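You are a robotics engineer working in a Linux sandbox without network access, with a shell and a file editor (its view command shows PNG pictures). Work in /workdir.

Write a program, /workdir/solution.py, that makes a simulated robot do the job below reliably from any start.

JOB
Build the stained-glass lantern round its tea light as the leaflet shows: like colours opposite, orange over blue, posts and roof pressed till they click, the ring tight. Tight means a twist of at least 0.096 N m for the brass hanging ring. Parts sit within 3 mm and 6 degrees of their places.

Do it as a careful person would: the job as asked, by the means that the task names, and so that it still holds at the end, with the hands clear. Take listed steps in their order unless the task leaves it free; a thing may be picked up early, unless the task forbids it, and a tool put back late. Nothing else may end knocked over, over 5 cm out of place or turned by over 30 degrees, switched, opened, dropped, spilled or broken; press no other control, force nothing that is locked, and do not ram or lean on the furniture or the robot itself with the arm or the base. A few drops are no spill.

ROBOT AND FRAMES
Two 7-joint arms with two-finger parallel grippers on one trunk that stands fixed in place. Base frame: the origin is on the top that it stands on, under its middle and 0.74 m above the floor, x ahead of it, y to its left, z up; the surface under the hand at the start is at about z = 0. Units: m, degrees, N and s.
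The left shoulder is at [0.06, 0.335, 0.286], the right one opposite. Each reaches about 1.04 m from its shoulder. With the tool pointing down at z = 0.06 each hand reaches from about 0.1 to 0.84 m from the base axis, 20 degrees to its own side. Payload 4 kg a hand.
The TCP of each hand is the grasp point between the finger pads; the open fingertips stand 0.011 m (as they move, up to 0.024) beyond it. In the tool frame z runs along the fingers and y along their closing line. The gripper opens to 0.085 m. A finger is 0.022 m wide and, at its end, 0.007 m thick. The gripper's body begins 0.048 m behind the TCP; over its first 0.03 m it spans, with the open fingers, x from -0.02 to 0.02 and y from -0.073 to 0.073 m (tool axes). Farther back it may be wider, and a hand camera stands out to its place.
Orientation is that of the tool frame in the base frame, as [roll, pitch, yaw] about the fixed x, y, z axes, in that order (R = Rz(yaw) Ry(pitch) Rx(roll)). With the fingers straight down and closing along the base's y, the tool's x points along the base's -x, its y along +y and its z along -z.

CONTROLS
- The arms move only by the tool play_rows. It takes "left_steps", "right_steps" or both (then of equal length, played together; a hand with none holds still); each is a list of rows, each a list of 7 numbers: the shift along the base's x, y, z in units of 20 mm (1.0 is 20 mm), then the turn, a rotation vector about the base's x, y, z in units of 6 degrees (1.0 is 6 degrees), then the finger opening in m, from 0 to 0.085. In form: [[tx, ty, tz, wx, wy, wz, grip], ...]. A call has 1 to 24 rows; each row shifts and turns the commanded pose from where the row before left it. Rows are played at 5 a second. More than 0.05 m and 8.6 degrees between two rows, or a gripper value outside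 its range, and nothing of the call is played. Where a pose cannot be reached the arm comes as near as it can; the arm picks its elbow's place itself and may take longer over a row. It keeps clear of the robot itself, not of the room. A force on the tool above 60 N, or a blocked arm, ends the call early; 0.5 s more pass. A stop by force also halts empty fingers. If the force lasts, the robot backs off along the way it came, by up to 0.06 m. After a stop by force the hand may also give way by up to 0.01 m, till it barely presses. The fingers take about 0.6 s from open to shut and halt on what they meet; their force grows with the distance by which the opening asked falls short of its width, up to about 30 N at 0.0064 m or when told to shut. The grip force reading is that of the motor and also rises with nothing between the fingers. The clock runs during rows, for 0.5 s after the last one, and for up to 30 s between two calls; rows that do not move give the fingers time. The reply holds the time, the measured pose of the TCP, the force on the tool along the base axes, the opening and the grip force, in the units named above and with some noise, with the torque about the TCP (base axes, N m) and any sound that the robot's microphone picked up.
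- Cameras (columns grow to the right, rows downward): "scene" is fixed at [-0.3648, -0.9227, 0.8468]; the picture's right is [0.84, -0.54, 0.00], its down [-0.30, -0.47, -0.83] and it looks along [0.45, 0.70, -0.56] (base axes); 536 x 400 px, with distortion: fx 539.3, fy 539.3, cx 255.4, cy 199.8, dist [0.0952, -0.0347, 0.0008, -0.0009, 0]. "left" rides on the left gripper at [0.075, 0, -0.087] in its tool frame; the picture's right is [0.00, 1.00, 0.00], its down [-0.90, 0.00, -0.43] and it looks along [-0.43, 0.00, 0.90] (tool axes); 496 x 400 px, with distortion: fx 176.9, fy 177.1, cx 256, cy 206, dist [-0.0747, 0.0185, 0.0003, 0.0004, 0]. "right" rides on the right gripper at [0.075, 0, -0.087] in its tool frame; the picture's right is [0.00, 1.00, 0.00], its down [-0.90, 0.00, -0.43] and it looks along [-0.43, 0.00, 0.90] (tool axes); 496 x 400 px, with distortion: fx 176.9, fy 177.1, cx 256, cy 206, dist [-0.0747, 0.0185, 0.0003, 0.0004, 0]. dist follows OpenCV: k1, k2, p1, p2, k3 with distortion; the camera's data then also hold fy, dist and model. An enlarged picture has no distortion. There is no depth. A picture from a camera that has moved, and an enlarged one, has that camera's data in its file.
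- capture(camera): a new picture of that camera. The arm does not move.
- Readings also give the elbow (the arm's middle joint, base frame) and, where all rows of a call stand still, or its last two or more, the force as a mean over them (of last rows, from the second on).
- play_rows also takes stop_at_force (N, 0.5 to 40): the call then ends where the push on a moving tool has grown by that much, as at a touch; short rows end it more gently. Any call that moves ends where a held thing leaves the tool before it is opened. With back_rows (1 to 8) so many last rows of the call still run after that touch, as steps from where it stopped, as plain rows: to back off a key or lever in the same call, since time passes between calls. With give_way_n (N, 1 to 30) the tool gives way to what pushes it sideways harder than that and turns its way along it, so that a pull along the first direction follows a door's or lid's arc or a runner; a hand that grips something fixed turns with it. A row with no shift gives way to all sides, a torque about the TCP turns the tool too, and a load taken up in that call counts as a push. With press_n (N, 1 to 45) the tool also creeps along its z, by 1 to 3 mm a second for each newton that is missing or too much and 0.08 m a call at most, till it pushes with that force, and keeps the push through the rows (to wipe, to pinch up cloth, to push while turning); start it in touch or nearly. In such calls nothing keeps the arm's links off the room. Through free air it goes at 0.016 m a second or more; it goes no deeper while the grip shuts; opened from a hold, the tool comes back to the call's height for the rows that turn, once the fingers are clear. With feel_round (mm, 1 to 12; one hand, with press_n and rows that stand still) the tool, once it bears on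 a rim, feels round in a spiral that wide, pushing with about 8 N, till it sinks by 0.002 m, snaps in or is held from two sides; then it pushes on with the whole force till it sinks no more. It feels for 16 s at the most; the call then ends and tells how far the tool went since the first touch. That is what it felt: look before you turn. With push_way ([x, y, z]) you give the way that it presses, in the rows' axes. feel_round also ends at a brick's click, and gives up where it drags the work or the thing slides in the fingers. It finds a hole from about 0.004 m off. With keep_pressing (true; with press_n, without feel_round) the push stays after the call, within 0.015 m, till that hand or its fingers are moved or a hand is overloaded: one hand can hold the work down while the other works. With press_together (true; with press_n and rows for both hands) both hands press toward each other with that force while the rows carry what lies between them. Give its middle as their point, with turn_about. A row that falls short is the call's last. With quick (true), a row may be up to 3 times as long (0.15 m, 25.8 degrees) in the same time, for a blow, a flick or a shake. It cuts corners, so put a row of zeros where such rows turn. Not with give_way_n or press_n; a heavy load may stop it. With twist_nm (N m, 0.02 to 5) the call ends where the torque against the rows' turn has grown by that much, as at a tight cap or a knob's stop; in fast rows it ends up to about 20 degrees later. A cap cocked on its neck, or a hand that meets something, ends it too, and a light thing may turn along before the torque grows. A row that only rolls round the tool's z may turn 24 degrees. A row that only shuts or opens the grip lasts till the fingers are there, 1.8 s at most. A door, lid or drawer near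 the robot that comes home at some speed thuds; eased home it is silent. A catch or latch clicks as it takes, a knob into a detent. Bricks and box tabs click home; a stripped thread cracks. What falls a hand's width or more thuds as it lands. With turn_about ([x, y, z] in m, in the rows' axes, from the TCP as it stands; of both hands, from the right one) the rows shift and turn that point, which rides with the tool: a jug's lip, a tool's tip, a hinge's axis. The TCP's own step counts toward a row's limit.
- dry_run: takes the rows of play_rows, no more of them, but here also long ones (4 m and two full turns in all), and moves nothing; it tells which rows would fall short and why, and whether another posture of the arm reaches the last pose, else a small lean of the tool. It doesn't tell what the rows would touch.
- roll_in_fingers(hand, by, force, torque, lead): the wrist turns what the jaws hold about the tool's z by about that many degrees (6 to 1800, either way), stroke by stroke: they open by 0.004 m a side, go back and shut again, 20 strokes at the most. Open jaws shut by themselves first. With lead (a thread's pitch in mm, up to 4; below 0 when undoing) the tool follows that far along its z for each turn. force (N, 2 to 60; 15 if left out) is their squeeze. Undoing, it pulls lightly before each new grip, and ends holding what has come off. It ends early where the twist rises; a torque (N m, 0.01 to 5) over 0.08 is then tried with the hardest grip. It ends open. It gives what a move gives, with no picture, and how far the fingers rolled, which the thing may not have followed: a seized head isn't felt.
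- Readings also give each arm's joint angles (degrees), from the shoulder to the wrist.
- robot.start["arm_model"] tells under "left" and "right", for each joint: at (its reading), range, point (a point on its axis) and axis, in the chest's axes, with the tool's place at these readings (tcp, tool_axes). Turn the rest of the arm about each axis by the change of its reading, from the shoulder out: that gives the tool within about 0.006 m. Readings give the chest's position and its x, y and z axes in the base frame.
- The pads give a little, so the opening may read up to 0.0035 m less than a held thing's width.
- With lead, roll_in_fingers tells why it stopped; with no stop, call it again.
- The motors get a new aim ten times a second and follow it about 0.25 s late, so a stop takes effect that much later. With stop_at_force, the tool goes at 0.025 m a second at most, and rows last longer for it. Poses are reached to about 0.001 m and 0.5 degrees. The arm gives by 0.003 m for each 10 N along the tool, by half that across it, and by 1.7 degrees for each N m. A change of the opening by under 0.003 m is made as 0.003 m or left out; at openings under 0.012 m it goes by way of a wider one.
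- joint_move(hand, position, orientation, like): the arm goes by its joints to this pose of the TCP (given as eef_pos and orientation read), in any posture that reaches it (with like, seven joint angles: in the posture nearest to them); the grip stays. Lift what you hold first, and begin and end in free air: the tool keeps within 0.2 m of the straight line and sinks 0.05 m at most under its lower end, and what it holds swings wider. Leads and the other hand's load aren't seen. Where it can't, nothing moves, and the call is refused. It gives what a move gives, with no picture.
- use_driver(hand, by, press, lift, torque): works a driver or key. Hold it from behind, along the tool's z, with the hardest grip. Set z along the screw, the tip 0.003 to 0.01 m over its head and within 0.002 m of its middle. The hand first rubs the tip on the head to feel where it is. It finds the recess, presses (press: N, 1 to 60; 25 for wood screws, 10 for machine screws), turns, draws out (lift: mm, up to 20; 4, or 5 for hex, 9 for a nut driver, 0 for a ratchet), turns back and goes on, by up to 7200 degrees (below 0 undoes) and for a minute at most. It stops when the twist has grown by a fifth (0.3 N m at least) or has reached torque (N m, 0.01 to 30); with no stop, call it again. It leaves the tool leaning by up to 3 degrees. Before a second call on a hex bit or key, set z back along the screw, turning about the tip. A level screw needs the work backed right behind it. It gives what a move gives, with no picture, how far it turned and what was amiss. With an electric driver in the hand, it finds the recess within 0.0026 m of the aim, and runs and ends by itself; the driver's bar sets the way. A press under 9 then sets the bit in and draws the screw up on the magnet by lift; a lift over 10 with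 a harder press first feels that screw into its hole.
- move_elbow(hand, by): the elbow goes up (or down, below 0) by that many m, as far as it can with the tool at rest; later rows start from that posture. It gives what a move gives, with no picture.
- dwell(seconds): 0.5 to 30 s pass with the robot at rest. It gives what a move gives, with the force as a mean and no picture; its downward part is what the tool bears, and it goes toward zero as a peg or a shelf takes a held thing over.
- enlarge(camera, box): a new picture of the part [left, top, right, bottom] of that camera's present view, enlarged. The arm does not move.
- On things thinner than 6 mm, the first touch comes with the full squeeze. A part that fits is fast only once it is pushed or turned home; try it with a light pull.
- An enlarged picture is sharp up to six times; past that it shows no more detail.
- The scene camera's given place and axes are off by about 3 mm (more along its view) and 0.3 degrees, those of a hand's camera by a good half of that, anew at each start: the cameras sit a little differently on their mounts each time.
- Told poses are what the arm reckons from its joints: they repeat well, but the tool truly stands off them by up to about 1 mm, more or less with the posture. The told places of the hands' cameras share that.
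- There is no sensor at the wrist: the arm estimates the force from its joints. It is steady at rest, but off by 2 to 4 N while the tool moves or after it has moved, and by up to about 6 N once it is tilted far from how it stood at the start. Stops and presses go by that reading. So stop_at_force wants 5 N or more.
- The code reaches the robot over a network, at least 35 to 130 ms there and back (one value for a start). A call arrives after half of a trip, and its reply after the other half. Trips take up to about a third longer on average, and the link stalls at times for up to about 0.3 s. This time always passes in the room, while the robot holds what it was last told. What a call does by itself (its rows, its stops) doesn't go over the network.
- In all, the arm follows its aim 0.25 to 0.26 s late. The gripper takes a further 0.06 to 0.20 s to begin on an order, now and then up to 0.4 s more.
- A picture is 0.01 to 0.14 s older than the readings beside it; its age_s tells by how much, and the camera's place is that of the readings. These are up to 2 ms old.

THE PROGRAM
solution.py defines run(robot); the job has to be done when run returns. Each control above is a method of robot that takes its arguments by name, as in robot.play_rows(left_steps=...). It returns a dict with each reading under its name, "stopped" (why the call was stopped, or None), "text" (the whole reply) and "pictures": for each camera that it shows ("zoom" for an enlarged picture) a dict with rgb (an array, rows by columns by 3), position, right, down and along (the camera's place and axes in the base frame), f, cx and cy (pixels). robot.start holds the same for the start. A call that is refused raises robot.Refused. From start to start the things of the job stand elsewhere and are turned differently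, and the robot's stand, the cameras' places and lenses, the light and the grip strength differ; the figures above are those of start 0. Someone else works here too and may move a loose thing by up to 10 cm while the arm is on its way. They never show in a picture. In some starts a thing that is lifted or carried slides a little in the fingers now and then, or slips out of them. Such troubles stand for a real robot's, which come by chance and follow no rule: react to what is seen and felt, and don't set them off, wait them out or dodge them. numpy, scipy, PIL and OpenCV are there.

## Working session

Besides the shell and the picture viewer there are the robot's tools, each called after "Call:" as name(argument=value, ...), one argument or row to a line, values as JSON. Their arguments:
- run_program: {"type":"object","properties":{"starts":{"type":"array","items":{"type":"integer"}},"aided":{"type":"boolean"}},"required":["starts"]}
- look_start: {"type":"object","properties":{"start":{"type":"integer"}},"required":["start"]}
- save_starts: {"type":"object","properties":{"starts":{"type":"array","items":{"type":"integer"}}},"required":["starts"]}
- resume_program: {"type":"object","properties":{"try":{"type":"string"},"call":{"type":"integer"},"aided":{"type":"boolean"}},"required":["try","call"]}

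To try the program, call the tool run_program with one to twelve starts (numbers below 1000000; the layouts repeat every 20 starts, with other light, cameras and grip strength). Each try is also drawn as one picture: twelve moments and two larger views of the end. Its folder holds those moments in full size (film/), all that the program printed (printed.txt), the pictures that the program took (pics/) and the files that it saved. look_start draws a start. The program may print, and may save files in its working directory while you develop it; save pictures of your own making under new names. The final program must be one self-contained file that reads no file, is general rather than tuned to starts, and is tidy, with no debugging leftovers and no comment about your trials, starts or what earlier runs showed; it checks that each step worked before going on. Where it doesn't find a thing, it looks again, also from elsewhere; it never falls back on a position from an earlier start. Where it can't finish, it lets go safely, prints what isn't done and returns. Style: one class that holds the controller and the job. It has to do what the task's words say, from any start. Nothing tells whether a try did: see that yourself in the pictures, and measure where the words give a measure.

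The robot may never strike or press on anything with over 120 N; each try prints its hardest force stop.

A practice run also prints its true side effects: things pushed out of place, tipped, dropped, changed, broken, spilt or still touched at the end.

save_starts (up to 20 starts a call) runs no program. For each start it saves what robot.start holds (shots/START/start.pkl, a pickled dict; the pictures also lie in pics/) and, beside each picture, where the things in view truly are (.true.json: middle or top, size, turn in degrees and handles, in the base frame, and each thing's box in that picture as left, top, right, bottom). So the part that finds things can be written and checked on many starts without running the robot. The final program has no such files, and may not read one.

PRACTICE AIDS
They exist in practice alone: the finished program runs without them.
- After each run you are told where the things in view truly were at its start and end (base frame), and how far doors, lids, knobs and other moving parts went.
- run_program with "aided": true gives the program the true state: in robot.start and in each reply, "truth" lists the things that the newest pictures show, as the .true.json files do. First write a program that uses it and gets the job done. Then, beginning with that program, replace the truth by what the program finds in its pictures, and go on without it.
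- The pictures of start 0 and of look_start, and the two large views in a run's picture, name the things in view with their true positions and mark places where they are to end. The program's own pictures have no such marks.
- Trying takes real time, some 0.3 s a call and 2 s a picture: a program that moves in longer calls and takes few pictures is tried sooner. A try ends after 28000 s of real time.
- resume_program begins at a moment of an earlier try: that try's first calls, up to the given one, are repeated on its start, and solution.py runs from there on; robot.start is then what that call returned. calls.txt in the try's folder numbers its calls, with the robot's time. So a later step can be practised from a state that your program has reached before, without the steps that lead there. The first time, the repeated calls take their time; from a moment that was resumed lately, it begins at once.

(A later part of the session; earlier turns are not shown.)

```bash
cd /workdir; sed -n 1,460p src/main.py
```

```text
"""Builds the stained-glass lantern round its tea light.

Lengths are in mm, angles in degrees and forces in N. A pose is (origin, axes). A part's origin is
the middle of its foot, with x along the part and away from the hand's camera; the lantern's origin
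is the middle of its base's top.
"""
from collections import namedtuple
from contextlib import suppress
from itertools import combinations, product

import cv2
import numpy as np
from scipy.optimize import differential_evolution
from scipy.spatial.transform import Rotation

UP = np.array([0.0, 0.0, 1.0])
ALONG, ACROSS, HEIGHT, ROLL, TILT, YAW = range(6)


# ---------------------------------------------------------------- geometry

def spin(axis, degrees):
    return Rotation.from_euler(axis, degrees, degrees=True).as_matrix()


def upright(x, y, z, yaw=0.0):
    return np.array([x, y, z], float), spin('z', yaw)


def pointing_down(yaw, pitch):
    return spin('z', yaw) @ np.diag([-1.0, 1.0, -1.0]) @ spin('y', pitch)


def compose(outer, inner):
    return outer[0] + outer[1] @ inner[0], outer[1] @ inner[1]


def inverse(pose):
    return -pose[0] @ pose[1], pose[1].T


def moved(pose, change):
    """The pose shifted and turned in its own frame."""
    return compose(pose, (change[:3], Rotation.from_rotvec(np.radians(change[3:])).as_matrix()))


def difference(start, end):
    """The shift and the rotation vector that lead from one pose to the other."""
    return end[0] - start[0], np.degrees(Rotation.from_matrix(end[1] @ start[1].T).as_rotvec())


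def raised(pose, by):
    return pose[0] + by * UP, pose[1]


def backed(tool, by):
    """The tool's pose drawn back along its fingers."""
    return tool[0] - by * tool[1][:, 2], tool[1]


def turned(pose, degrees):
    return pose[0], spin('z', degrees) @ pose[1]


def at_height(pose, z):
    return raised(pose, z - pose[0][2])


def distance(a, b):
    return np.linalg.norm(a[0][:2] - b[0][:2])


def heading(pose):
    return np.degrees(np.arctan2(pose[1][1, 0], pose[1][0, 0]))


def unit(vector):
    return vector / (np.linalg.norm(vector) + 1e-9)


def wrap(degrees, period):
    return (degrees + period / 2) % period - period / 2


# ---------------------------------------------------------------- outlines: arrays of short straight pieces

def lines(*ends):
    pieces = []
    for a, b in np.array(ends, float):
        count = int(np.clip(np.linalg.norm(b - a) / 2, 3, 10))
        stops = a + np.linspace(0.12, 0.88, count + 1)[:, None] * (b - a)
        pieces += zip(stops[:-1], stops[1:])
    return np.array(pieces)


def oblong(length, width, z):
    corners = [(i * length / 2, j * width / 2, z) for i, j in ((1, 1), (-1, 1), (-1, -1), (1, -1))]
    return lines(*zip(corners, corners[1:] + corners[:1]))


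def arc(radius, z, start=0, end=360, count=36):
    angles = np.radians(np.linspace(start, end, count + 1))
    stops = np.stack([radius * np.cos(angles), radius * np.sin(angles), np.full_like(angles, z)], 1)
    return np.stack([stops[:-1], stops[1:]], 1)


def joined(*outlines):
    return np.concatenate(outlines)


def mirrored(edges):
    return joined(edges, edges * [1, -1, 1])


def repeated(edges, times):
    return joined(*(edges @ spin('z', 360 * i / times).T for i in range(times)))


def pane_ends(height):
    return lines(*(((x, -1.55, height), (x, 1.55, height)) for x in (-38, 38)))


def pane_edges(height):
    """The top of a pane, with its short ends counted twice."""
    return joined(*2 * [pane_ends(height)], mirrored(lines(((-38, 1.55, height), (38, 1.55, height)))))


def boxes(*blocks):
    """The edges of blocks given as (half sizes, middle), and for each piece the way out of its block."""
    pieces, outward = [], []
    for half, middle in blocks:
        for a, b in combinations(np.array(list(product((-1, 1), repeat=3))), 2):
            if (a != b).sum() == 1:
                count = int(np.ceil(np.linalg.norm((a - b) * half) / 10))
                stops = np.linspace(a, b, count + 1) * half + middle
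                pieces += zip(stops[:-1], stops[1:])
                outward += [(a + b) / 2] * count
    return np.array(pieces), np.array(outward)


# ---------------------------------------------------------------- pictures

def develop(picture, camera):
    """A picture with its camera and the maps that the searches work on."""
    rgb = picture['rgb'].astype(np.float32)
    log = np.log(cv2.GaussianBlur(rgb, (0, 0), 0.8) + 8)
    grey = rgb.mean(2)
    planes = np.dstack([grey, rgb[..., 0] - rgb[..., 1], rgb[..., 2] - rgb[..., 1]])
    planes = cv2.GaussianBlur(planes, (0, 0), 0.8)
    level = cv2.GaussianBlur(grey, (0, 0), 5) + 15
    gu, gv = (cv2.Sobel(planes, cv2.CV_32F, *way) / (8 * level[..., None]) for way in ((1, 0), (0, 1)))
    return {'camera': camera, 'f': picture['f'], 'centre': np.array([picture['cx'], picture['cy']]),
            'tint': np.dstack([log[..., 0] - log[..., 1], log[..., 2] - log[..., 1], log.mean(2)]),
            'planes': planes, 'slopes': np.dstack([(gu * gu).sum(2), (gu * gv).sum(2), (gv * gv).sum(2)])}


def project(view, points):
    local = (points - view['camera'][0]) @ view['camera'][1]
    return view['centre'] + view['f'] * local[..., :2] / local[..., 2:]


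def on_level(view, pixels, z):
    eye, axes = view['camera']
    rays = (pixels - view['centre']) / view['f'] @ axes.T[:2] + axes.T[2]
    return eye + rays * (z - eye[2]) / rays[..., 2:]


def sample(image, pixels):
    """The image at the nearest pixels; zero outside it."""
    u, v = np.rint(pixels[..., 0]).astype(int), np.rint(pixels[..., 1]).astype(int)
    inside = (u >= 0) & (u < image.shape[1]) & (v >= 0) & (v < image.shape[0])
    return image[v * inside, u * inside] * inside[..., None]


def support(view, pixels, normals):
    """From -1 to 1: how clearly the picture has an edge at these pixels that faces these ways."""
    s = sample(view['slopes'], pixels)
    nu, nv = normals[..., 0], normals[..., 1]
    across = np.maximum(s[..., 0] * nu * nu + 2 * s[..., 1] * nu * nv + s[..., 2] * nv * nv, 0)
    a, b = np.sqrt(across), np.sqrt(np.maximum(s[..., 0] + s[..., 2] - across, 0))
    return (a - b) / (a + b + 0.03)


def drawn(view, edges, pose):
    """Middles, normals and halves of an outline's pieces in the picture."""
    ends = project(view, pose[0] + edges @ pose[1].T)
    halves = (ends[:, 1] - ends[:, 0]) / 2
    normals = halves[:, ::-1] * [1, -1] / (np.linalg.norm(halves, axis=1, keepdims=True) + 1e-9)
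    return ends.mean(1), normals, halves


def rates(view, edges, pose, ways):
    """How the pieces move in the picture with each way in which the pose may change."""
    here = drawn(view, edges, pose)[0]
    return np.stack([(drawn(view, edges, moved(pose, np.eye(6)[w] * 1e-3))[0] - here) / 1e-3 for w in ways], -1)


def search(view, edges, pose, spans):
    """The pose within the spans at which the picture best supports the outline."""
    speed = dict(zip(spans, np.linalg.norm(rates(view, edges, pose, spans), axis=1).max(0)))
    grids = {w: np.linspace(-span, span, 2 * int(np.ceil(span * speed[w] / 1.6)) + 1) for w, span in spans.items()}
    slides = [w for w in spans if w < ROLL]
    shifts = np.stack(np.meshgrid(*(grids[w] for w in slides)), -1).reshape(-1, len(slides))
    remoteness = ((shifts / [spans[w] for w in slides]) ** 2).sum(1)
    turning = max(ROLL, *spans)
    best = (-np.inf, pose)
    for angle in grids.get(turning, [0.0]):
        trial = moved(pose, np.eye(6)[turning] * angle)
        middles, normals, _ = drawn(view, edges, trial)
        pixels = middles + np.einsum('nkw,gw->gnk', rates(view, edges, trial, slides), shifts)
        score = support(view, pixels, normals).mean(1) - 0.02 * (remoteness + (angle / spans.get(turning, 1)) ** 2)
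        if score.max() > best[0]:
            best = (score.max(), moved(trial, shifts[score.argmax()] @ np.eye(6)[slides]))
    return best[1]


def settle(view, edges, pose, spans):
    """Draws the outline onto the picture's edges to a fraction of a pixel; gives the pose and its support."""
    steps = np.arange(-3.5, 3.6, 0.5)
    done = np.zeros(len(spans))
    stiffness = np.diag([(0.5 / span) ** 2 for span in spans.values()])
    for width in (2.0, 1.5, 1.2, 1.2):
        middles, normals, halves = drawn(view, edges, pose)
        grid = middles[:, None] + steps[:, None] * normals[:, None]
        profile = sum(cv2.remap(view['planes'], (grid + t * halves[:, None]).astype(np.float32), None,
                                cv2.INTER_LINEAR, borderMode=cv2.BORDER_REPLICATE) for t in (-0.7, 0, 0.7))
        slope = np.linalg.norm(profile[:, 2:] - profile[:, :-2], axis=2)
        peak = np.clip((slope * np.exp(-(steps[1:-1] / width) ** 2 / 4)).argmax(1), 1, slope.shape[1] - 2)
        a, b, c = (slope[np.arange(len(peak)), peak + i] for i in (-1, 0, 1))
        miss = steps[1:-1][peak] + 0.5 * np.clip((c - a) / np.maximum(2 * (2 * b - a - c), 1e-6), -2, 2)
        trust = np.maximum(support(view, middles + miss[:, None] * normals, normals), 0) ** 2
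        gain = np.einsum('nkw,nk->nw', rates(view, edges, pose, spans), normals)
        step = np.zeros(len(spans))
        for _ in range(4):
            weight = trust / (1 + ((miss - gain @ step) / (0.5 * width)) ** 2)
            step = np.linalg.solve(gain.T @ (gain * weight[:, None]) + stiffness,
                                   gain.T @ (weight * miss) - stiffness @ done)
        done += step
        pose = moved(pose, step @ np.eye(6)[list(spans)])
    return pose, support(view, *drawn(view, edges, pose)[:2]).mean()


def fit(view, edges, pose, spans):
    return settle(view, edges, search(view, edges, pose, spans), spans)


def coloured(view, colour):
    """Where the picture has this colour; its tints count from that of the wood."""
    red, blue, light = np.moveaxis(view['tint'], 2, 0)
    return {'wood': (abs(red - 0.04) < 0.14) & (abs(blue) < 0.13),
            'copper': (red > 0.17) & (blue < -0.03) & (blue > -1.3 * red),
            'yellow': (blue < -0.25) & (blue < -1.2 * red) & (red > -0.05),
            'red': (red > 0.05) & (red + 0.7 * np.maximum(blue, 0) > 0.42) & (blue > -0.3 * red),
            'green': (red < -0.35) & (blue < 0.1),
            'blue': (blue > 0.45) & (blue - red > 0.8),
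            'white': (light > 0.15) & (blue - red > 0.15),
            'grey': (light < -0.35) & (blue > 0.05) & (0.15 < blue - red) & (blue - red < 0.8)}[colour]


def share(view, colour, edges, pose):
    """How much of the outline lies on this colour."""
    return sample(coloured(view, colour)[..., None], drawn(view, edges, pose)[0]).mean()


def masked(view, colour, hidden):
    """One where the picture has this colour, but not over the hull of the hidden points."""
    mask = coloured(view, colour).astype(np.uint8)
    if hidden is not None:
        cv2.fillConvexPoly(mask, cv2.convexHull(project(view, hidden).astype(np.int32)), 0)
    return cv2.morphologyEx(mask, cv2.MORPH_CLOSE, np.ones((3, 3)))


def patches(view, mask):
    """The rims of those patches of the mask that lie on wood."""
    wood = coloured(view, 'wood')
    for rim in cv2.findContours(mask, cv2.RETR_EXTERNAL, cv2.CHAIN_APPROX_NONE)[0]:
        if len(rim) > 25:
            around = cv2.drawContours(np.zeros_like(mask), [rim], 0, 1, 16) > mask
            if wood[around].mean() > 0.3:
                yield rim[:, 0]


def likeness(views, body, places, axes, gap):
    """For many poses of a body: how far its silhouettes have edges, with its colour inside them and not outside."""
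    pieces, outward = body
    points = joined(pieces[:, 0], pieces[:, 1], pieces.mean(1) - gap * outward, pieces.mean(1) + gap * outward)
    points = places[:, None] + points @ axes.transpose(0, 2, 1)
    total = 0
    for view in views:
        a, b, inner, outer = np.split(project(view, points), 4, 1)
        length = np.linalg.norm(b - a, axis=2) + 1e-9
        on_silhouette = np.sign(np.einsum('ni,nij->nj', view['camera'][0] - places, axes)) @ outward.T == 0
        score = (support(view, (a + b) / 2, (b - a)[..., ::-1] * [1, -1] / length[..., None])
                 + (sample(view['mask'], inner) - 0.6 * sample(view['mask'], outer))[..., 0])
        total = total + np.average(score, 1, length * on_silhouette + 1e-9)
    return total / len(views)


def blurred(view, by):
    """The view with its edges and its mask spread out by about so many mm."""
    sigma = by * view['f'] / view['camera'][0][2]
    return {**view, 'slopes': cv2.GaussianBlur(view['slopes'], (0, 0), sigma),
            'mask': cv2.GaussianBlur(view['mask'].astype(np.float32), (0, 0), sigma)[..., None]}


def match(views, body, seeds, chance):
    """The pose of a body's middle that suits the masked views best, however it lies, and its likeness.

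    Random poses at the seeds climb by ever smaller steps while the worst of them drop out."""
    half = np.abs(body[0]).max((0, 1))
    reach = np.sqrt(half @ half - half ** 2)

    def varied(places, axes, changes):
        return places + changes[:, :3] * [1, 1, 2], axes @ Rotation.from_rotvec(changes[:, 3:] / reach).as_matrix()

    places, axes = seeds, Rotation.from_quat(chance.normal(size=(len(seeds), 4))).as_matrix()
    for count, step in ((300, 2.5), (120, 1.8), (40, 1.2), (15, 0.7)):
        soft = [blurred(view, step) for view in views]
        scores = likeness(soft, body, places, axes, 1 + step)
        best = np.argsort(-scores)[:count]
        places, axes, scores = places[best], axes[best], scores[best]
        for _ in range(50):
            new_places, new_axes = varied(places, axes, chance.normal(0, step, (len(places), 6)))
            new_scores = likeness(soft, body, new_places, new_axes, 1 + step)
            won = new_scores > scores
            places[won], axes[won], scores[won] = new_places[won], new_axes[won], new_scores[won]
    place, axes = places[scores.argmax()], axes[scores.argmax()]
    soft = [blurred(view, 0.4) for view in views]
    polish = differential_evolution(lambda changes: -likeness(soft, body, *varied(place, axes, changes.T), 1.2),
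                                    [(-4, 4)] * 6, x0=np.zeros(6), maxiter=60, tol=0, seed=0, polish=False,
                                    updating='deferred', vectorized=True)
    place, axes = varied(place, axes, polish.x[None])
    return (place[0], axes[0]), -polish.fun


# ---------------------------------------------------------------- the kit

PITCH = 42
BASE_HEIGHT = 14
POST_TOP = 104
ROOF_SEAT = 98.4
NUT_HEIGHT = 12
CORNERS = [(PITCH, PITCH), (PITCH, -PITCH), (-PITCH, PITCH), (-PITCH, -PITCH)]

SOCKET = oblong(8.9, 8.9, 0)
CROSS = repeated(mirrored(lines(((7.9, 2.17, 0), (7.9, 7.9, 0)), ((7.9, 2.17, 0), (3.3, 2.17, 0)),
                                ((3.3, 0, 0), (3.3, 2.17, 0)))), 4)
BASE_EDGES = joined(oblong(106, 106, 0), *(SOCKET + (x, y, 0) for x, y in CORNERS))
POST_TOPS = joined(*(CROSS + (x, y, POST_TOP) for x, y in CORNERS))
NEAR_POST_TOPS = POST_TOPS[POST_TOPS[:, 0, 0] < 0]
POST_EDGES = joined(CROSS + (0, 0, 112), mirrored(lines(
    ((-7.9, 7.9, 8), (-7.9, 7.9, 112)), ((-7.9, 2.17, 8), (-7.9, 2.17, 112)), ((-7.9, 2.17, 8), (-7.9, 7.9, 8)))))
BAR_EDGES = repeated(mirrored(lines(((0, 3.52, 10), (32, 3.52, 10)), ((32.9, 1.47, 6), (38.3, 1.47, 6)),
                                    *2 * [((38.3, 0, 6), (38.3, 1.47, 6)), ((32.9, 2.1, 10), (32.9, 3.4, 10))])), 2)
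ROOF_EDGES = joined(oblong(112, 112, 7.7), arc(12.9, 53.7, count=30), arc(3.2, 62, count=12))
LOOP_EDGES = mirrored(arc(12.5, 2.05, 10, 190, 14) @ spin('x', 90).T + (0, 0, 26.5))
RING_EDGES = joined(LOOP_EDGES, mirrored(joined(arc(10.4, NUT_HEIGHT, 25, 160, 10), arc(10.4, 0, 115, 160, 4))))
PAD_OPENING = 30
PAD_EDGES = mirrored(lines(((-6, 14.9, 23.6), (7, 14.9, 23.6)), ((11, 21.6, 21), (11, 21.6, -11)),
                           ((10.2, 15.4, 22.1), (10.2, 21.3, 22.1)), ((11, 16.6, 19), (11, 16.6, -12)),
                           ((11, 16.4, -13.15), (11, 21.4, -13.15))))

POST_BODY = boxes(((7.9, 7.9, 52), (0, 0, 4)), ((4, 4, 4), (0, 0, -52)))
BAR_BODY = boxes(((32.9, 3.6, 5), 0), *(((2.6, 1.5, 1), (x, 0, 0)) for x in (-35.5, 35.5)))

# colour, length, width, level: its patch seen from above, and how high over its foot that lies;
# period: the turn after which it looks the same; rest: its foot above the board; top: its height;
# tips: where the fingertips take it (along, up); pitch: the hand's lean; opening, held: the gap before and on it;
# entry, seat: its foot above the base as it enters its place and as it comes to rest there;
# body: its shape round its middle, for parts that don't stay upright when they fall.
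Part = namedtuple('Part', 'name colour length width level period rest top edges tips pitch opening held '
                          'entry seat body', defaults=[None])
BASE = Part('base', 'copper', (95, 130), (95, 125), 0, 90, BASE_HEIGHT, 0, BASE_EDGES, (45, 0), 18, 30, 0, 0, 0)
TEA_LIGHT = Part('tea light', 'white', (28, 44), (28, 44), 15, 0, 0, 16, arc(17.35, 15), (0, 7), 0, 55, 38, 5, 0)
POST = Part('post', 'copper', (12, 170), (12, 50), 112, 90, 2, 112, POST_EDGES, (-5, 70), 18, 32, 16,
            0, -7, POST_BODY)
BLUE = Part('blue pane', 'blue', (65, 100), (2, 42), 38, 180, 0, 60, pane_edges(60), (-5, 30), 10.5, 16, 3,
            104, 0, boxes(((38, 1.5, 30), 0)))
GREEN = BLUE._replace(name='green pane', colour='green')
BAR = Part('glazing bar', 'grey', (55, 88), (3, 18), 6, 180, 8, 10, BAR_EDGES, (-4, -1.5), 20.5, 18, 7.3,
           100, 56, BAR_BODY)
RED = Part('red pane', 'red', (62, 100), (2, 30), 26, 180, 0, 40, pane_edges(40), (-5.5, 15), 20, 16, 3,
           104, 62, boxes(((38, 1.5, 20), 0)))
ORANGE = RED._replace(name='orange pane', colour='yellow')
PANES = BLUE, GREEN, RED, ORANGE
RACKED = *PANES, BAR
ROOF = Part('roof', 'copper', (100, 140), (95, 130), 8, 90, 0, 62, ROOF_EDGES, (0, 38), 0, 45, 26, 104, 99.5)
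RING = Part('ring', 'yellow', (20, 45), (16, 32), 14, 180, 0, 41, RING_EDGES, (0, 5), 0, 45, 21, 160.3, 158.7)

# The leaflet's steps: each part with its place on the base and whether it lies across the base's x.
FAR_AND_NEAR = [(PITCH, 0, True), (-PITCH, 0, True)]
LEFT_AND_RIGHT = [(0, -PITCH, False), (0, PITCH, False)]
STEPS = [(part, *place) for part, places in (
    (TEA_LIGHT, [(0, 0, False)]), (POST, [(x, y, False) for x, y in CORNERS]),
    (BLUE, FAR_AND_NEAR), (GREEN, LEFT_AND_RIGHT), (BAR, FAR_AND_NEAR + LEFT_AND_RIGHT),
    (ORANGE, FAR_AND_NEAR), (RED, LEFT_AND_RIGHT), (ROOF, [(0, 0, False)]), (RING, [(0, 0, True)])) for place in places]

HOVER = 22
POST_PUSH = 26
ROOF_PUSH = 40
NUDGES = [(0, 0), (0.7, 0), (-0.7, 0), (0, 0.7), (0, -0.7)]
CLEAR = 0.3
END_SPANS = {ALONG: 4, HEIGHT: 8}
THREAD_PITCH = 1.0
RING_STEP = 45
RING_LEAD = 25


def screwed(pose, degrees):
    """The pose turned clockwise and lowered as the ring's thread would lower it."""
    return raised(turned(pose, -degrees), -THREAD_PITCH * degrees / 360)


# ---------------------------------------------------------------- the hands

SIDES = {'left': 1, 'right': -1}
FINGERTIPS = 24
WRIST = 310
SHOULDER = np.array([60, 335, 286])
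HAND_HULL = boxes(((20, 73, 15), (0, 0, -63)), ((40, 40, 70), (0, 0, -150)), ((20, 25, 15), (75, 0, -90)))[0][:, 0]
VIEWPOINTS = [(330, 220, 400), (270, 150, 420), (300, 330, 420), (350, 110, 440)]
HANDOVER = np.array([330.0, 0, 220])
PARKING = np.array([360.0, 320, 310])

# middle: the point between the pads; proper: whether the other hand can then take the part as from its rack.
Grasp = namedtuple('Grasp', 'cost hand middle axes width proper')


def within_reach(pose):
    return 30 < pose[0][0] < 450 and abs(pose[0][1]) < 530


def cramped(pose):
    """Whether the nearer arm can't fold tightly enough to come straight down on this place."""
    return np.linalg.norm(abs(pose[0][:2]) - SHOULDER[:2]) < 250


def distinct(spots, apart):
    """Of spots given as (cost, pose): the poses within reach, the cheapest first, none of them twice."""
    poses = [pose for _, pose in sorted(spots, key=lambda spot: spot[0]) if within_reach(pose)]
    return [pose for i, pose in enumerate(poses) if all(distance(pose, other) > apart for other in poses[:i])]


def finger_reach(opening):
    """How far the fingertips stand beyond the TCP."""
    return FINGERTIPS - 56.9 + np.sqrt(57.2 ** 2 - (opening / 2 - 5.8) ** 2)


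def wrist_turn(hand, axes):
    """How far a hand with these axes is turned anticlockwise from the middle of its wrist's range."""
    return wrap(heading((0, axes)) + 180 - 100 * SIDES[hand], 360)


def grip_on(part, rise=0):
    """The tool's pose in the frame of a part that it holds as planned, or so far over that."""
    axes = pointing_down(0, part.pitch)
    return np.array([part.tips[0], 0, part.tips[1] + rise]) - FINGERTIPS * axes[:, 2], axes


def wrong_glass(view, part, pose):
```

```bash
cd /workdir; sed -n 460,900p src/main.py
```

```text
def wrong_glass(view, part, pose):
    """Whether the pane with this pose is of another colour than the one wanted."""
    shares = {pane.colour: share(view, pane.colour, part.edges * [0.9, 0, 1], pose) for pane in PANES}
    return part in PANES and shares[part.colour] < max(shares.values())


def headroom(part):
    """How far over its grip the hand stands while it has a close look at a part."""
    return 70 if part is BASE else part.top - part.tips[1] + 15


def depth(part):
    """How far a part can slide down between the fingers before it falls."""
    return NUT_HEIGHT - part.tips[1] if part is RING else part.top - part.tips[1]


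def hover(part):
    """How high over other things a part is carried, so that it clears them however far it has slid."""
    return max(HOVER, depth(part) + 3)


def side_height(part):
    """How high over its foot a part is taken from the side."""
    return 25 if part is POST else part.top / 2


def keeps_clear(side, place, axes):
    """Whether a hand that comes at this place along its fingers keeps off the other, parked one and the trunk."""
    way = (place - np.outer((150, 300, 420), axes[:, 2]))[:, :2] * [1, side]
    return (np.linalg.norm(way - PARKING[:2] * [1, -1], axis=1).min() > 150
            and (way[-1, 0] > 100 or way[-1, 1] > 170))


def grasps(part, pose):
    """Ways to take a fallen part, whose middle has this pose, between the jaws."""
    middle, frame = pose
    half = np.abs(part.body[0]).max((0, 1))
    on_its_side = part is not BAR or abs(frame[2, 2]) < 0.97
    if np.median(half) < 10:
        length = frame[:, half.argmax()]
        up = unit(UP - length[2] * length)
        frame = np.array([np.cross(up, length), up, length] if part is POST else [length, up, np.cross(length, up)]).T
    for axis, flip in product(np.flatnonzero((half < 40) & (abs(frame[2]) < 0.72)), (1, -1)):
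        closing = flip * frame[:, axis]
        down = unit(closing[2] * closing - UP)
        plumb = np.array([np.cross(closing, down), closing, down]).T
        square = np.degrees(np.arctan(frame[:, 1] @ plumb[:, 0] / (frame[:, 1] @ down))) if axis != 1 else 0
        offsets = [np.zeros(3)] + [side * 0.55 * half[i] * np.eye(3)[i]
                                   for i in range(3) if i != axis and half[i] > 15 for side in (1, -1)]
        rolls = (0, -15, 15) if half[axis] < 10 else (0,)
        for offset, lean, roll in product(offsets, (square, *range(-45, 46, 15)), rolls):
            axes = plumb @ spin('y', lean) @ spin('x', roll)
            inward = frame.T @ axes[:, 2]
            if axes[2, 2] > -0.68 or abs(inward) @ half + inward @ offset > 50:
                continue
            proper = (axis == 0 and lean == square and not roll and (part in RACKED or axes[:, 0] @ frame[:, 2] > 0)
                      and abs(offset[2] + part.top / 2 - side_height(part)) < 2 and on_its_side)
            cost = (np.degrees(np.arccos(-axes[2, 2])) / 30 + abs(closing[2]) * 3 + abs(lean - square) / 40
                    + abs(roll) / 15 + np.linalg.norm(offset) / 40 - (frame @ offset)[2] / 12 - 1.5 * proper
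                    - (part is BAR and axis == 0))
            place = middle + frame @ offset
            for hand, side in SIDES.items():
                stretch = np.linalg.norm(place - (WRIST + 12) * axes[:, 2] - SHOULDER * [1, side, 1])
                turn = abs(wrist_turn(hand, axes))
                if 262 < stretch < 680 and turn < 145 and keeps_clear(side, place, axes):
                    yield Grasp(cost + max(stretch - 520, 0) / 100 + turn / 400, hand, place, axes,
                                2 * half[axis], proper)


def kinship(grasp, other):
    """1 if two grasps put the fingers in nearly the same places, less if they only close the same way."""
    agreement = abs(np.diag(grasp.axes.T @ other.axes))
    return 1 if np.linalg.norm(grasp.middle - other.middle) < 8 and agreement.sum() > 2.8 else 0.3 * agreement[1]


class LanternBuilder:
    """Both arms, their cameras and the job. One hand works at a time; a step that fails raises RuntimeError."""

    def __init__(self, robot):
        self.robot = robot
        self.reading = robot.start
        self.aim = {hand: self.tool(hand) for hand in SIDES}
        self.grip = {hand: PAD_OPENING for hand in SIDES}
        self.lens = {hand: robot.start['pictures'][hand] for hand in SIDES}
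        self.mount = {}
        for hand, lens in self.lens.items():
            camera = 1000 * np.array(lens['position']), np.array([lens[k] for k in ('right', 'down', 'along')]).T
            self.mount[hand] = compose(inverse(self.tool(hand)), camera)
        self.hand = None
        self.part = self.hold = self.clarity = self.ends = None
        self.lantern = None
        self.board = 15.0
        self.ceiling = POST_TOP + 55.0
        self.surveys, self.spots, self.wood = [], {}, {}
        self.chance = np.random.default_rng(0)
        self.snaps = self.pops = self.catches = 0
        self.done = 0

    # ------------------------------------------------------------ readings and moves

    def call(self, control, **arguments):
        """Calls a control, keeps its readings and counts the catches that snap in or pop out."""
        reply = getattr(self.robot, control)(**arguments)
        heard = str(reply.get('heard'))
        self.snaps += heard.count('snap')
        self.pops += heard.count('pop')
        self.reading = {**self.reading, **reply}
        return reply

    def tool(self, hand=None):
        hand = hand or self.hand
        return 1000 * np.array(self.reading[hand + '_eef_pos']), spin('xyz', self.reading[hand + '_orientation'])

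    def load(self):
        """Where the held part is."""
        return compose(self.tool(), inverse(self.hold))

    def gap(self):
        return 1000 * self.reading[self.hand + '_opening']

    def holding(self):
        return self.grip[self.hand] == 0 and self.gap() > 1.5

    def lost(self):
        """Whether the part that should be in the hand is not."""
        return bool(self.part) and abs(self.gap() - self.part.held) > 2.0

    def catch_open(self):
        """Whether one of the catches made so far has popped out and not snapped in again."""
        return self.snaps - self.pops < self.catches

    def rows_to(self, goal, step, turn):
        shift, twist = difference(self.aim[self.hand], goal)
        count = int(max(1, np.ceil(np.linalg.norm(shift) / step), np.ceil(np.linalg.norm(twist) / turn)))
        self.aim[self.hand] = goal
        return [[*map(float, shift / count / 20), *map(float, twist / count / 6), self.grip[self.hand] / 1000]] * count

    def move(self, *goals, step=40.0, turn=8.0, trim=0.6, **options):
        """Takes the tool through the poses; False if it was stopped. It stays put once it has lost its part.

        The share `trim` of what it then misses is made up in the next move: for free air only."""
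        if self.lost():
            return False
        way = unit(goals[-1][0] - self.aim[self.hand][0])
        rows = [row for goal in goals for row in self.rows_to(goal, step, turn)]
        for first in range(0, len(rows), 24):
            if self.call('play_rows', **{self.hand + '_steps': rows[first:first + 24]}, **options)['stopped']:
                on_the_way = goals[-1][0] + (self.tool()[0] - goals[-1][0]) @ way * way, goals[-1][1]
                self.aim[self.hand] = on_the_way if 'stop_at_force' in options else self.tool()
                return False
        shift, twist = difference(goals[-1], self.tool())
        if trim and np.linalg.norm(shift) > 3:
            trim = 1.0
        self.aim[self.hand] = (goals[-1][0] + trim * shift,
                               Rotation.from_rotvec(np.radians(trim * twist)).as_matrix() @ goals[-1][1])
        return True

    def set_grip(self, opening):
        self.grip[self.hand] = opening
        self.move(self.aim[self.hand], trim=0)

    def fly(self, goal):
        """Goes up, across above the kit and down again; False if it didn't get there."""
        start = self.aim[self.hand]
        below = self.hold[0][2] + hover(self.part) - HOVER if self.part else FINGERTIPS
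        level = max(goal[0][2], self.ceiling + below)
        turn = wrist_turn(self.hand, goal[1]) - wrist_turn(self.hand, start[1])
        way = [at_height(start, level)] * 2 * int(start[0][2] < level - 10)
        way += [turned(at_height(start, level), turn / 2)] * int(abs(turn) > 150) + [at_height(goal, level)] * 2
        way = way * int(distance(start, goal) > 15) + [goal] * 2
        return self.move(*way) and np.linalg.norm(self.tool()[0] - goal[0]) < 10

    def wound_up(self):
        """Whether the upper arm has tipped over backwards, a posture that soon runs into the joints' ends."""
        return self.reading[self.hand + '_joint angles'][1] < 0

    def park(self):
        """Takes the hand aside, and there brings a wound-up arm back to its first posture."""
        hand = self.hand
        aside = PARKING * [1, SIDES[hand], 1], pointing_down(0, 0)
        if (not self.fly(aside) or self.wound_up()) and not self.lost():
            with suppress(self.robot.Refused):
                self.call('move_elbow', hand=hand, by=0.2)
                self.call('joint_move', hand=hand, position=(aside[0] / 1000).tolist(),
                          orientation=Rotation.from_matrix(aside[1]).as_euler('xyz', degrees=True).tolist(),
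                          like=self.robot.start[hand + '_joint angles'])
                self.aim[hand] = self.tool()

    def travel(self, goal):
        """Flies to the goal, by way of the parking place if the arm's posture is a poor one."""
        if self.fly(goal) and (self.holding() or not self.wound_up()):
            return
        self.park()
        if not self.fly(goal) and not self.lost():
            raise RuntimeError(f'the {self.hand} hand was held up on its way')

    def use(self, hand):
        """Makes this the working hand, with the other one out of its way."""
        if self.hand not in (hand, None):
            self.park()
        self.hand = hand

    def press(self, limit):
        """Pushes straight down, harder and harder, till a catch is heard or the limit is reached, and eases off."""
        sounds = self.snaps + self.pops
        for _ in range(14):
            self.move(raised(self.aim[self.hand], -1.3), trim=0)
            if self.snaps + self.pops > sounds or self.reading[self.hand + '_wrist_force'][2] > limit:
                break
        self.ease_off()

    def ease_off(self):
        self.move(at_height(self.aim[self.hand], self.tool()[0][2]), trim=0)

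    def prod(self, spot, limit):
        """Presses on a spot with the shut fingertips; gives the height at which they came to rest."""
        self.grip[self.hand] = 0
        touch = spot[0] + FINGERTIPS * UP, pointing_down(heading(spot), 0)
        self.travel(raised(touch, 8))
        self.move(raised(touch, -3), step=2, trim=0, stop_at_force=8)
        self.press(limit)
        height = self.aim[self.hand][0][2] - FINGERTIPS
        self.move(raised(touch, 10), trim=0)
        return height

    # ------------------------------------------------------------ seeing

    def picture(self, box):
        """An enlarged picture. A hand's first one is of the whole bench, so its middling tint is the wood's."""
        picture = self.call('enlarge', camera=self.hand, box=[int(edge) for edge in box])['pictures']['zoom']
        view = develop(picture, compose(self.tool(), self.mount[self.hand]))
        if self.hand not in self.wood:
            self.wood[self.hand] = np.median(view['tint'][:len(view['tint']) * 2 // 3], (0, 1))
        return {**view, 'tint': view['tint'] - self.wood[self.hand]}

    def close_up(self, edges, pose, slack):
        """A picture of where an outline should be, with some room round it."""
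        lens = self.lens[self.hand]
        size = np.array(lens['rgb'].shape[1::-1])
        whole = {'camera': compose(self.tool(), self.mount[self.hand]), 'f': lens['f'],
                 'centre': np.array([lens['cx'], lens['cy']])}
        pixels = joined(*(drawn(whole, edges + (i * slack, i * slack, 0), pose)[0] for i in (-1, 1)))
        low, high = np.clip([pixels.min(0), pixels.max(0)], 0, size)
        half = (size - 1) / 2 * np.clip(((high - low) / size).max(), 1 / 6, 1)
        middle = np.clip((low + high) / 2, half, size - 1 - half)
        return self.picture([*(middle - half), *(middle + half)])

    def measure(self, edges, pose, spans):
        """Takes a close picture of where an outline should be and fits it; None if it isn't there."""
        found, clarity = fit(self.close_up(edges, pose, spans[ACROSS] + 6), edges, pose, spans)
        return found if clarity > CLEAR else None

    def camera_at(self, place, axes):
        return place - axes @ self.mount[self.hand][0], axes

    def shift_camera(self, by):
        self.mount[self.hand] = self.mount[self.hand][0] + by, self.mount[self.hand][1]

    def calibrate(self):
        """Corrects the camera's place on its mount by where it sees the finger pads."""
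        for _ in range(3):
            seen = self.measure(PAD_EDGES, self.tool(), {ALONG: 4, ACROSS: 4, HEIGHT: 6})
            if seen:
                self.shift_camera(-compose(inverse(self.tool()), seen)[0])
                return
            self.travel(raised(self.aim[self.hand], 30))
        raise RuntimeError(f'the {self.hand} camera does not show the fingers')

    def feel_base(self, guess):
        """Measures the base and touches it; the height felt settles how far the camera is from the pads."""
        base = self.inspect(BASE, guess)
        if not base:
            raise RuntimeError(f'the {self.hand} camera does not show the base')
        to_pads = PAD_EDGES.mean((0, 1)) - self.mount[self.hand][0]
        way = self.tool()[1] @ to_pads
        error = (self.prod(compose(base, upright(38, 0, 0)), 8) - base[0][2]) / way[2]
        self.shift_camera(error * to_pads)
        return base[0] + error * way, base[1]

    def both_hands(self):
        """Makes each hand the working one in turn."""
        for hand in sorted(SIDES, key=lambda name: name != self.hand):
            self.use(hand)
            yield hand

    def survey(self, x, y, z):
        """Each hand takes a picture of its half of the bench."""
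        first = not self.surveys
        self.surveys = []
        self.spots = {part.name: self.spots[part.name] for part in RACKED if part.name in self.spots}
        for hand in self.both_hands():
            self.grip[hand] = PAD_OPENING
            self.travel(self.camera_at(np.array([x, y * SIDES[hand], z], float), pointing_down(0, 25)))
            lens = self.lens[hand]
            self.surveys.append(self.picture(np.tile([lens['cx'], lens['cy']], 2)
                                             + lens['f'] * np.array([-0.85, -0.82, 0.85, 0.54])))
            if first:
                self.calibrate()

    def lantern_hull(self):
        if not self.lantern:
            return None
        top = POST_TOP + 5 if self.catches else 0
        box = [(1.4 * x, 1.4 * y, z) for x, y in CORNERS for z in (-BASE_HEIGHT, top)]
        return self.lantern[0] + box @ self.lantern[1].T

    def blobs(self, part, z):
        """The rims, laid on this level, of the survey's patches in the part's colour, each with its view."""
        for view in self.surveys:
            for rim in patches(view, masked(view, part.colour, self.lantern_hull())):
                yield view, on_level(view, rim, z)[:, :2].astype(np.float32)

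    def likely_spots(self, part):
        """Rough poses of what looks like this part in the survey, the least slanted sights first."""
        foot = self.board + part.rest
        spots = []
        for view, rim in self.blobs(part, foot + part.level):
            middle, sides, angle = cv2.minAreaRect(rim)
            if not (part.length[0] < max(sides) < part.length[1] and part.width[0] < min(sides) < part.width[1]):
                continue
            poses = [upright(*middle, foot, angle + 90 * (sides[1] > sides[0]))]
            if part is POST:
                poses = [upright(*point, foot, heading(self.lantern)) for point in rim[::12]
                         if np.linalg.norm(point - self.lantern[0][:2]) > 95]
            if part.colour == 'copper':
                fits = [fit(view, part.edges, pose, {ALONG: 9, ACROSS: 9}) for pose in poses]
                poses = [pose for pose, clarity in fits if clarity > CLEAR]
            spots += [(distance(pose, view['camera']), pose) for pose in poses]
        return distinct(spots, 25)

    def inspect(self, part, pose, clear=CLEAR):
        """Brings the hand down over a part in two stages and measures it at each; None if it isn't there."""
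        self.grip[self.hand] = part.opening
        easy = 20 * SIDES[self.hand]
        slim = np.abs(part.edges[..., :2]).max() < 15
        for slack, turn in ((12, part.period / 2 if slim else 6), (4, 8 if slim else 2)):
            yaw = easy + wrap(heading(pose) - easy, part.period) if part.period else heading(pose)
            pose = compose(pose, upright(0, 0, 0, yaw - heading(pose)))
            low = compose(pose, grip_on(part, headroom(part)))
            if slack > 4:
                self.travel(compose(pose, grip_on(part, max(self.ceiling - pose[0][2] - part.tips[1],
                                                            headroom(part) + 10))))
            elif not self.move(low, low, step=5, stop_at_force=12):
                return None
            spans = {ALONG: slack, ACROSS: slack, HEIGHT: slack / 2 * (part is BASE), YAW: turn * bool(part.period)}
            view = self.close_up(part.edges, pose, slack + 6)
            pose, clarity = fit(view, part.edges, pose, {way: span for way, span in spans.items() if span})
            if clarity < clear or wrong_glass(view, part, pose):
                return None
        return pose

    def use_nearer(self, pose):
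        self.use('left' if pose[0][1] > (self.lantern[0][1] if self.lantern else 0) else 'right')

    def find(self, part, misses=0):
        """Leaves a hand just over such a part and gives its pose; None if the survey shows none that stands."""
        if part.name not in self.spots:
            self.spots[part.name] = self.likely_spots(part)
        while self.spots[part.name]:
            spot = self.spots[part.name].pop(0)
            self.use_nearer(spot)
            if part is TEA_LIGHT:
                spot = self.roomiest(spot, misses)
            pose = self.inspect(part, spot, 0.8 * CLEAR if part is RING else CLEAR)
            if pose:
                return pose
        return None

    def fallen_spots(self, part):
        """Where the survey shows patches that may be such a part, however it lies; those of the best size first."""
        level = self.board + 15
        face = 4 * np.sort(np.abs(part.body[0]).max((0, 1)))[1:].prod()
        spots = [(abs(np.log(cv2.contourArea(rim) / face + 1e-3)), upright(*cv2.minAreaRect(rim)[0], level))
                 for _, rim in self.blobs(part, level)]
        return distinct([spot for spot in spots if spot[0] < 2.4], 50)[:3]

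    def find_fallen(self, part, spot):
        """The pose of the middle of such a part near the spot, from three close views; None if there is none."""
        self.use_nearer(spot)
        self.grip[self.hand] = 85
        views, seeds = [], []
        for ahead, aside in ((10, 75), (70, 0), (10, -75)):
            place = np.array([np.clip(spot[0][0] + ahead, 190 + ahead, 340), spot[0][1] + aside, self.board + 265])
            self.travel(self.camera_at(place, pointing_down(0, 10)))
            view = self.close_up(oblong(170, 200, 0), spot, 0)
            views.append({**view, 'mask': masked(view, part.colour, self.lantern_hull())})
            pixels = np.argwhere(views[-1]['mask'])[:, ::-1]
            pixels = pixels[np.linalg.norm(on_level(view, pixels, spot[0][2]) - spot[0], axis=1) < 75]
            if len(pixels):
                heights = self.chance.uniform(self.board - 15, self.board + 55, (5000, 1))
                seeds.append(on_level(view, self.chance.choice(pixels, 5000), heights))
        if not seeds:
            return None
        pose, score = match(views, part.body, joined(*seeds), self.chance)
        return pose if score > (1.15 if part is POST else 0.9) else None

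    def bareness(self, points):
        """For each set of points on the bench: the share of it that the survey shows as plain wood."""
        plain = [coloured(view, 'wood') & (view['slopes'][..., ::2].sum(2) < 0.025 ** 2) for view in self.surveys]
        return np.max([sample(mask[..., None], project(view, points)).mean((1, 2))
                       for view, mask in zip(self.surveys, plain)], 0)

    def roomiest(self, spot, misses):
        """A round part's pose, turned so that the open fingers come down on bare wood; after a miss, the next best."""
        poses = [upright(*spot[0], SIDES[self.hand] * yaw) for yaw in (0, 30, -30, 60, 90, 120)]
        fingers = mirrored(np.array(list(product(range(-15, 16, 3), range(28, 53, 3), [0]))))
        shares = self.bareness(np.array([place + fingers @ axes.T for place, axes in poses]))
        return poses[np.argsort(-shares.clip(0, 0.8), kind='stable')[misses % len(poses)]]

    def clear_spot(self):
        """The plainest stretch of wood in the survey that is apart from the lantern and the other hand."""
        places = np.array([(x, y * SIDES[self.hand], self.board) for x in range(290, 351, 6)
                           for y in range(-160, 241, 10)])
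        places = places[np.linalg.norm(places - self.lantern[0], axis=1) > 175]
        disc = joined(*(arc(radius, 0)[:, 0] for radius in range(8, 57, 4)))
        return places[(self.bareness(places[:, None] + disc) - abs(places[:, 1]) / 1e4).argmax()]

    def check_hold(self):
        """Measures where the part sits between the fingers, at the height that it is thought to have."""
        part, load = self.part, self.load()
        view = self.close_up(part.edges, load, 9)
        seen, self.clarity = fit(view, part.edges, load, {ALONG: 4, ACROSS: 1.5})
        if self.clarity > CLEAR:
            self.hold = compose(inverse(seen), self.tool())
        if part in PANES:
            self.ends = compose(inverse(self.tool()), settle(view, pane_ends(part.top), self.load(), END_SPANS)[0])

    def pane_unmoved(self, rigour):
        """Whether the held pane's ends are seen where they were when it was gripped, by so many ever finer tests.

        The camera sees the pane edge-on, so it can tell that it has slid but not how it now lies."""
        ends, before = pane_ends(self.part.top), compose(self.tool(), self.ends)
        view = self.close_up(self.part.edges, self.load(), 9)
        clarity = support(view, *drawn(view, ends, before)[:2]).reshape(2, -1).mean(1).min()
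        shift = np.linalg.norm(settle(view, ends, before, END_SPANS)[0][0] - before[0])
        covered = share(view, self.part.colour, ends * [0.96, 0.4, 1], before) > 0.8
        return all((covered, clarity > 0.07, shift < 0.6)[:rigour])

    def check_slide(self, rigour=3):
        """Whether it is known how the part sits in the fingers; allows for a slide or swivel that can be measured."""
        part, load = self.part, self.load()
```

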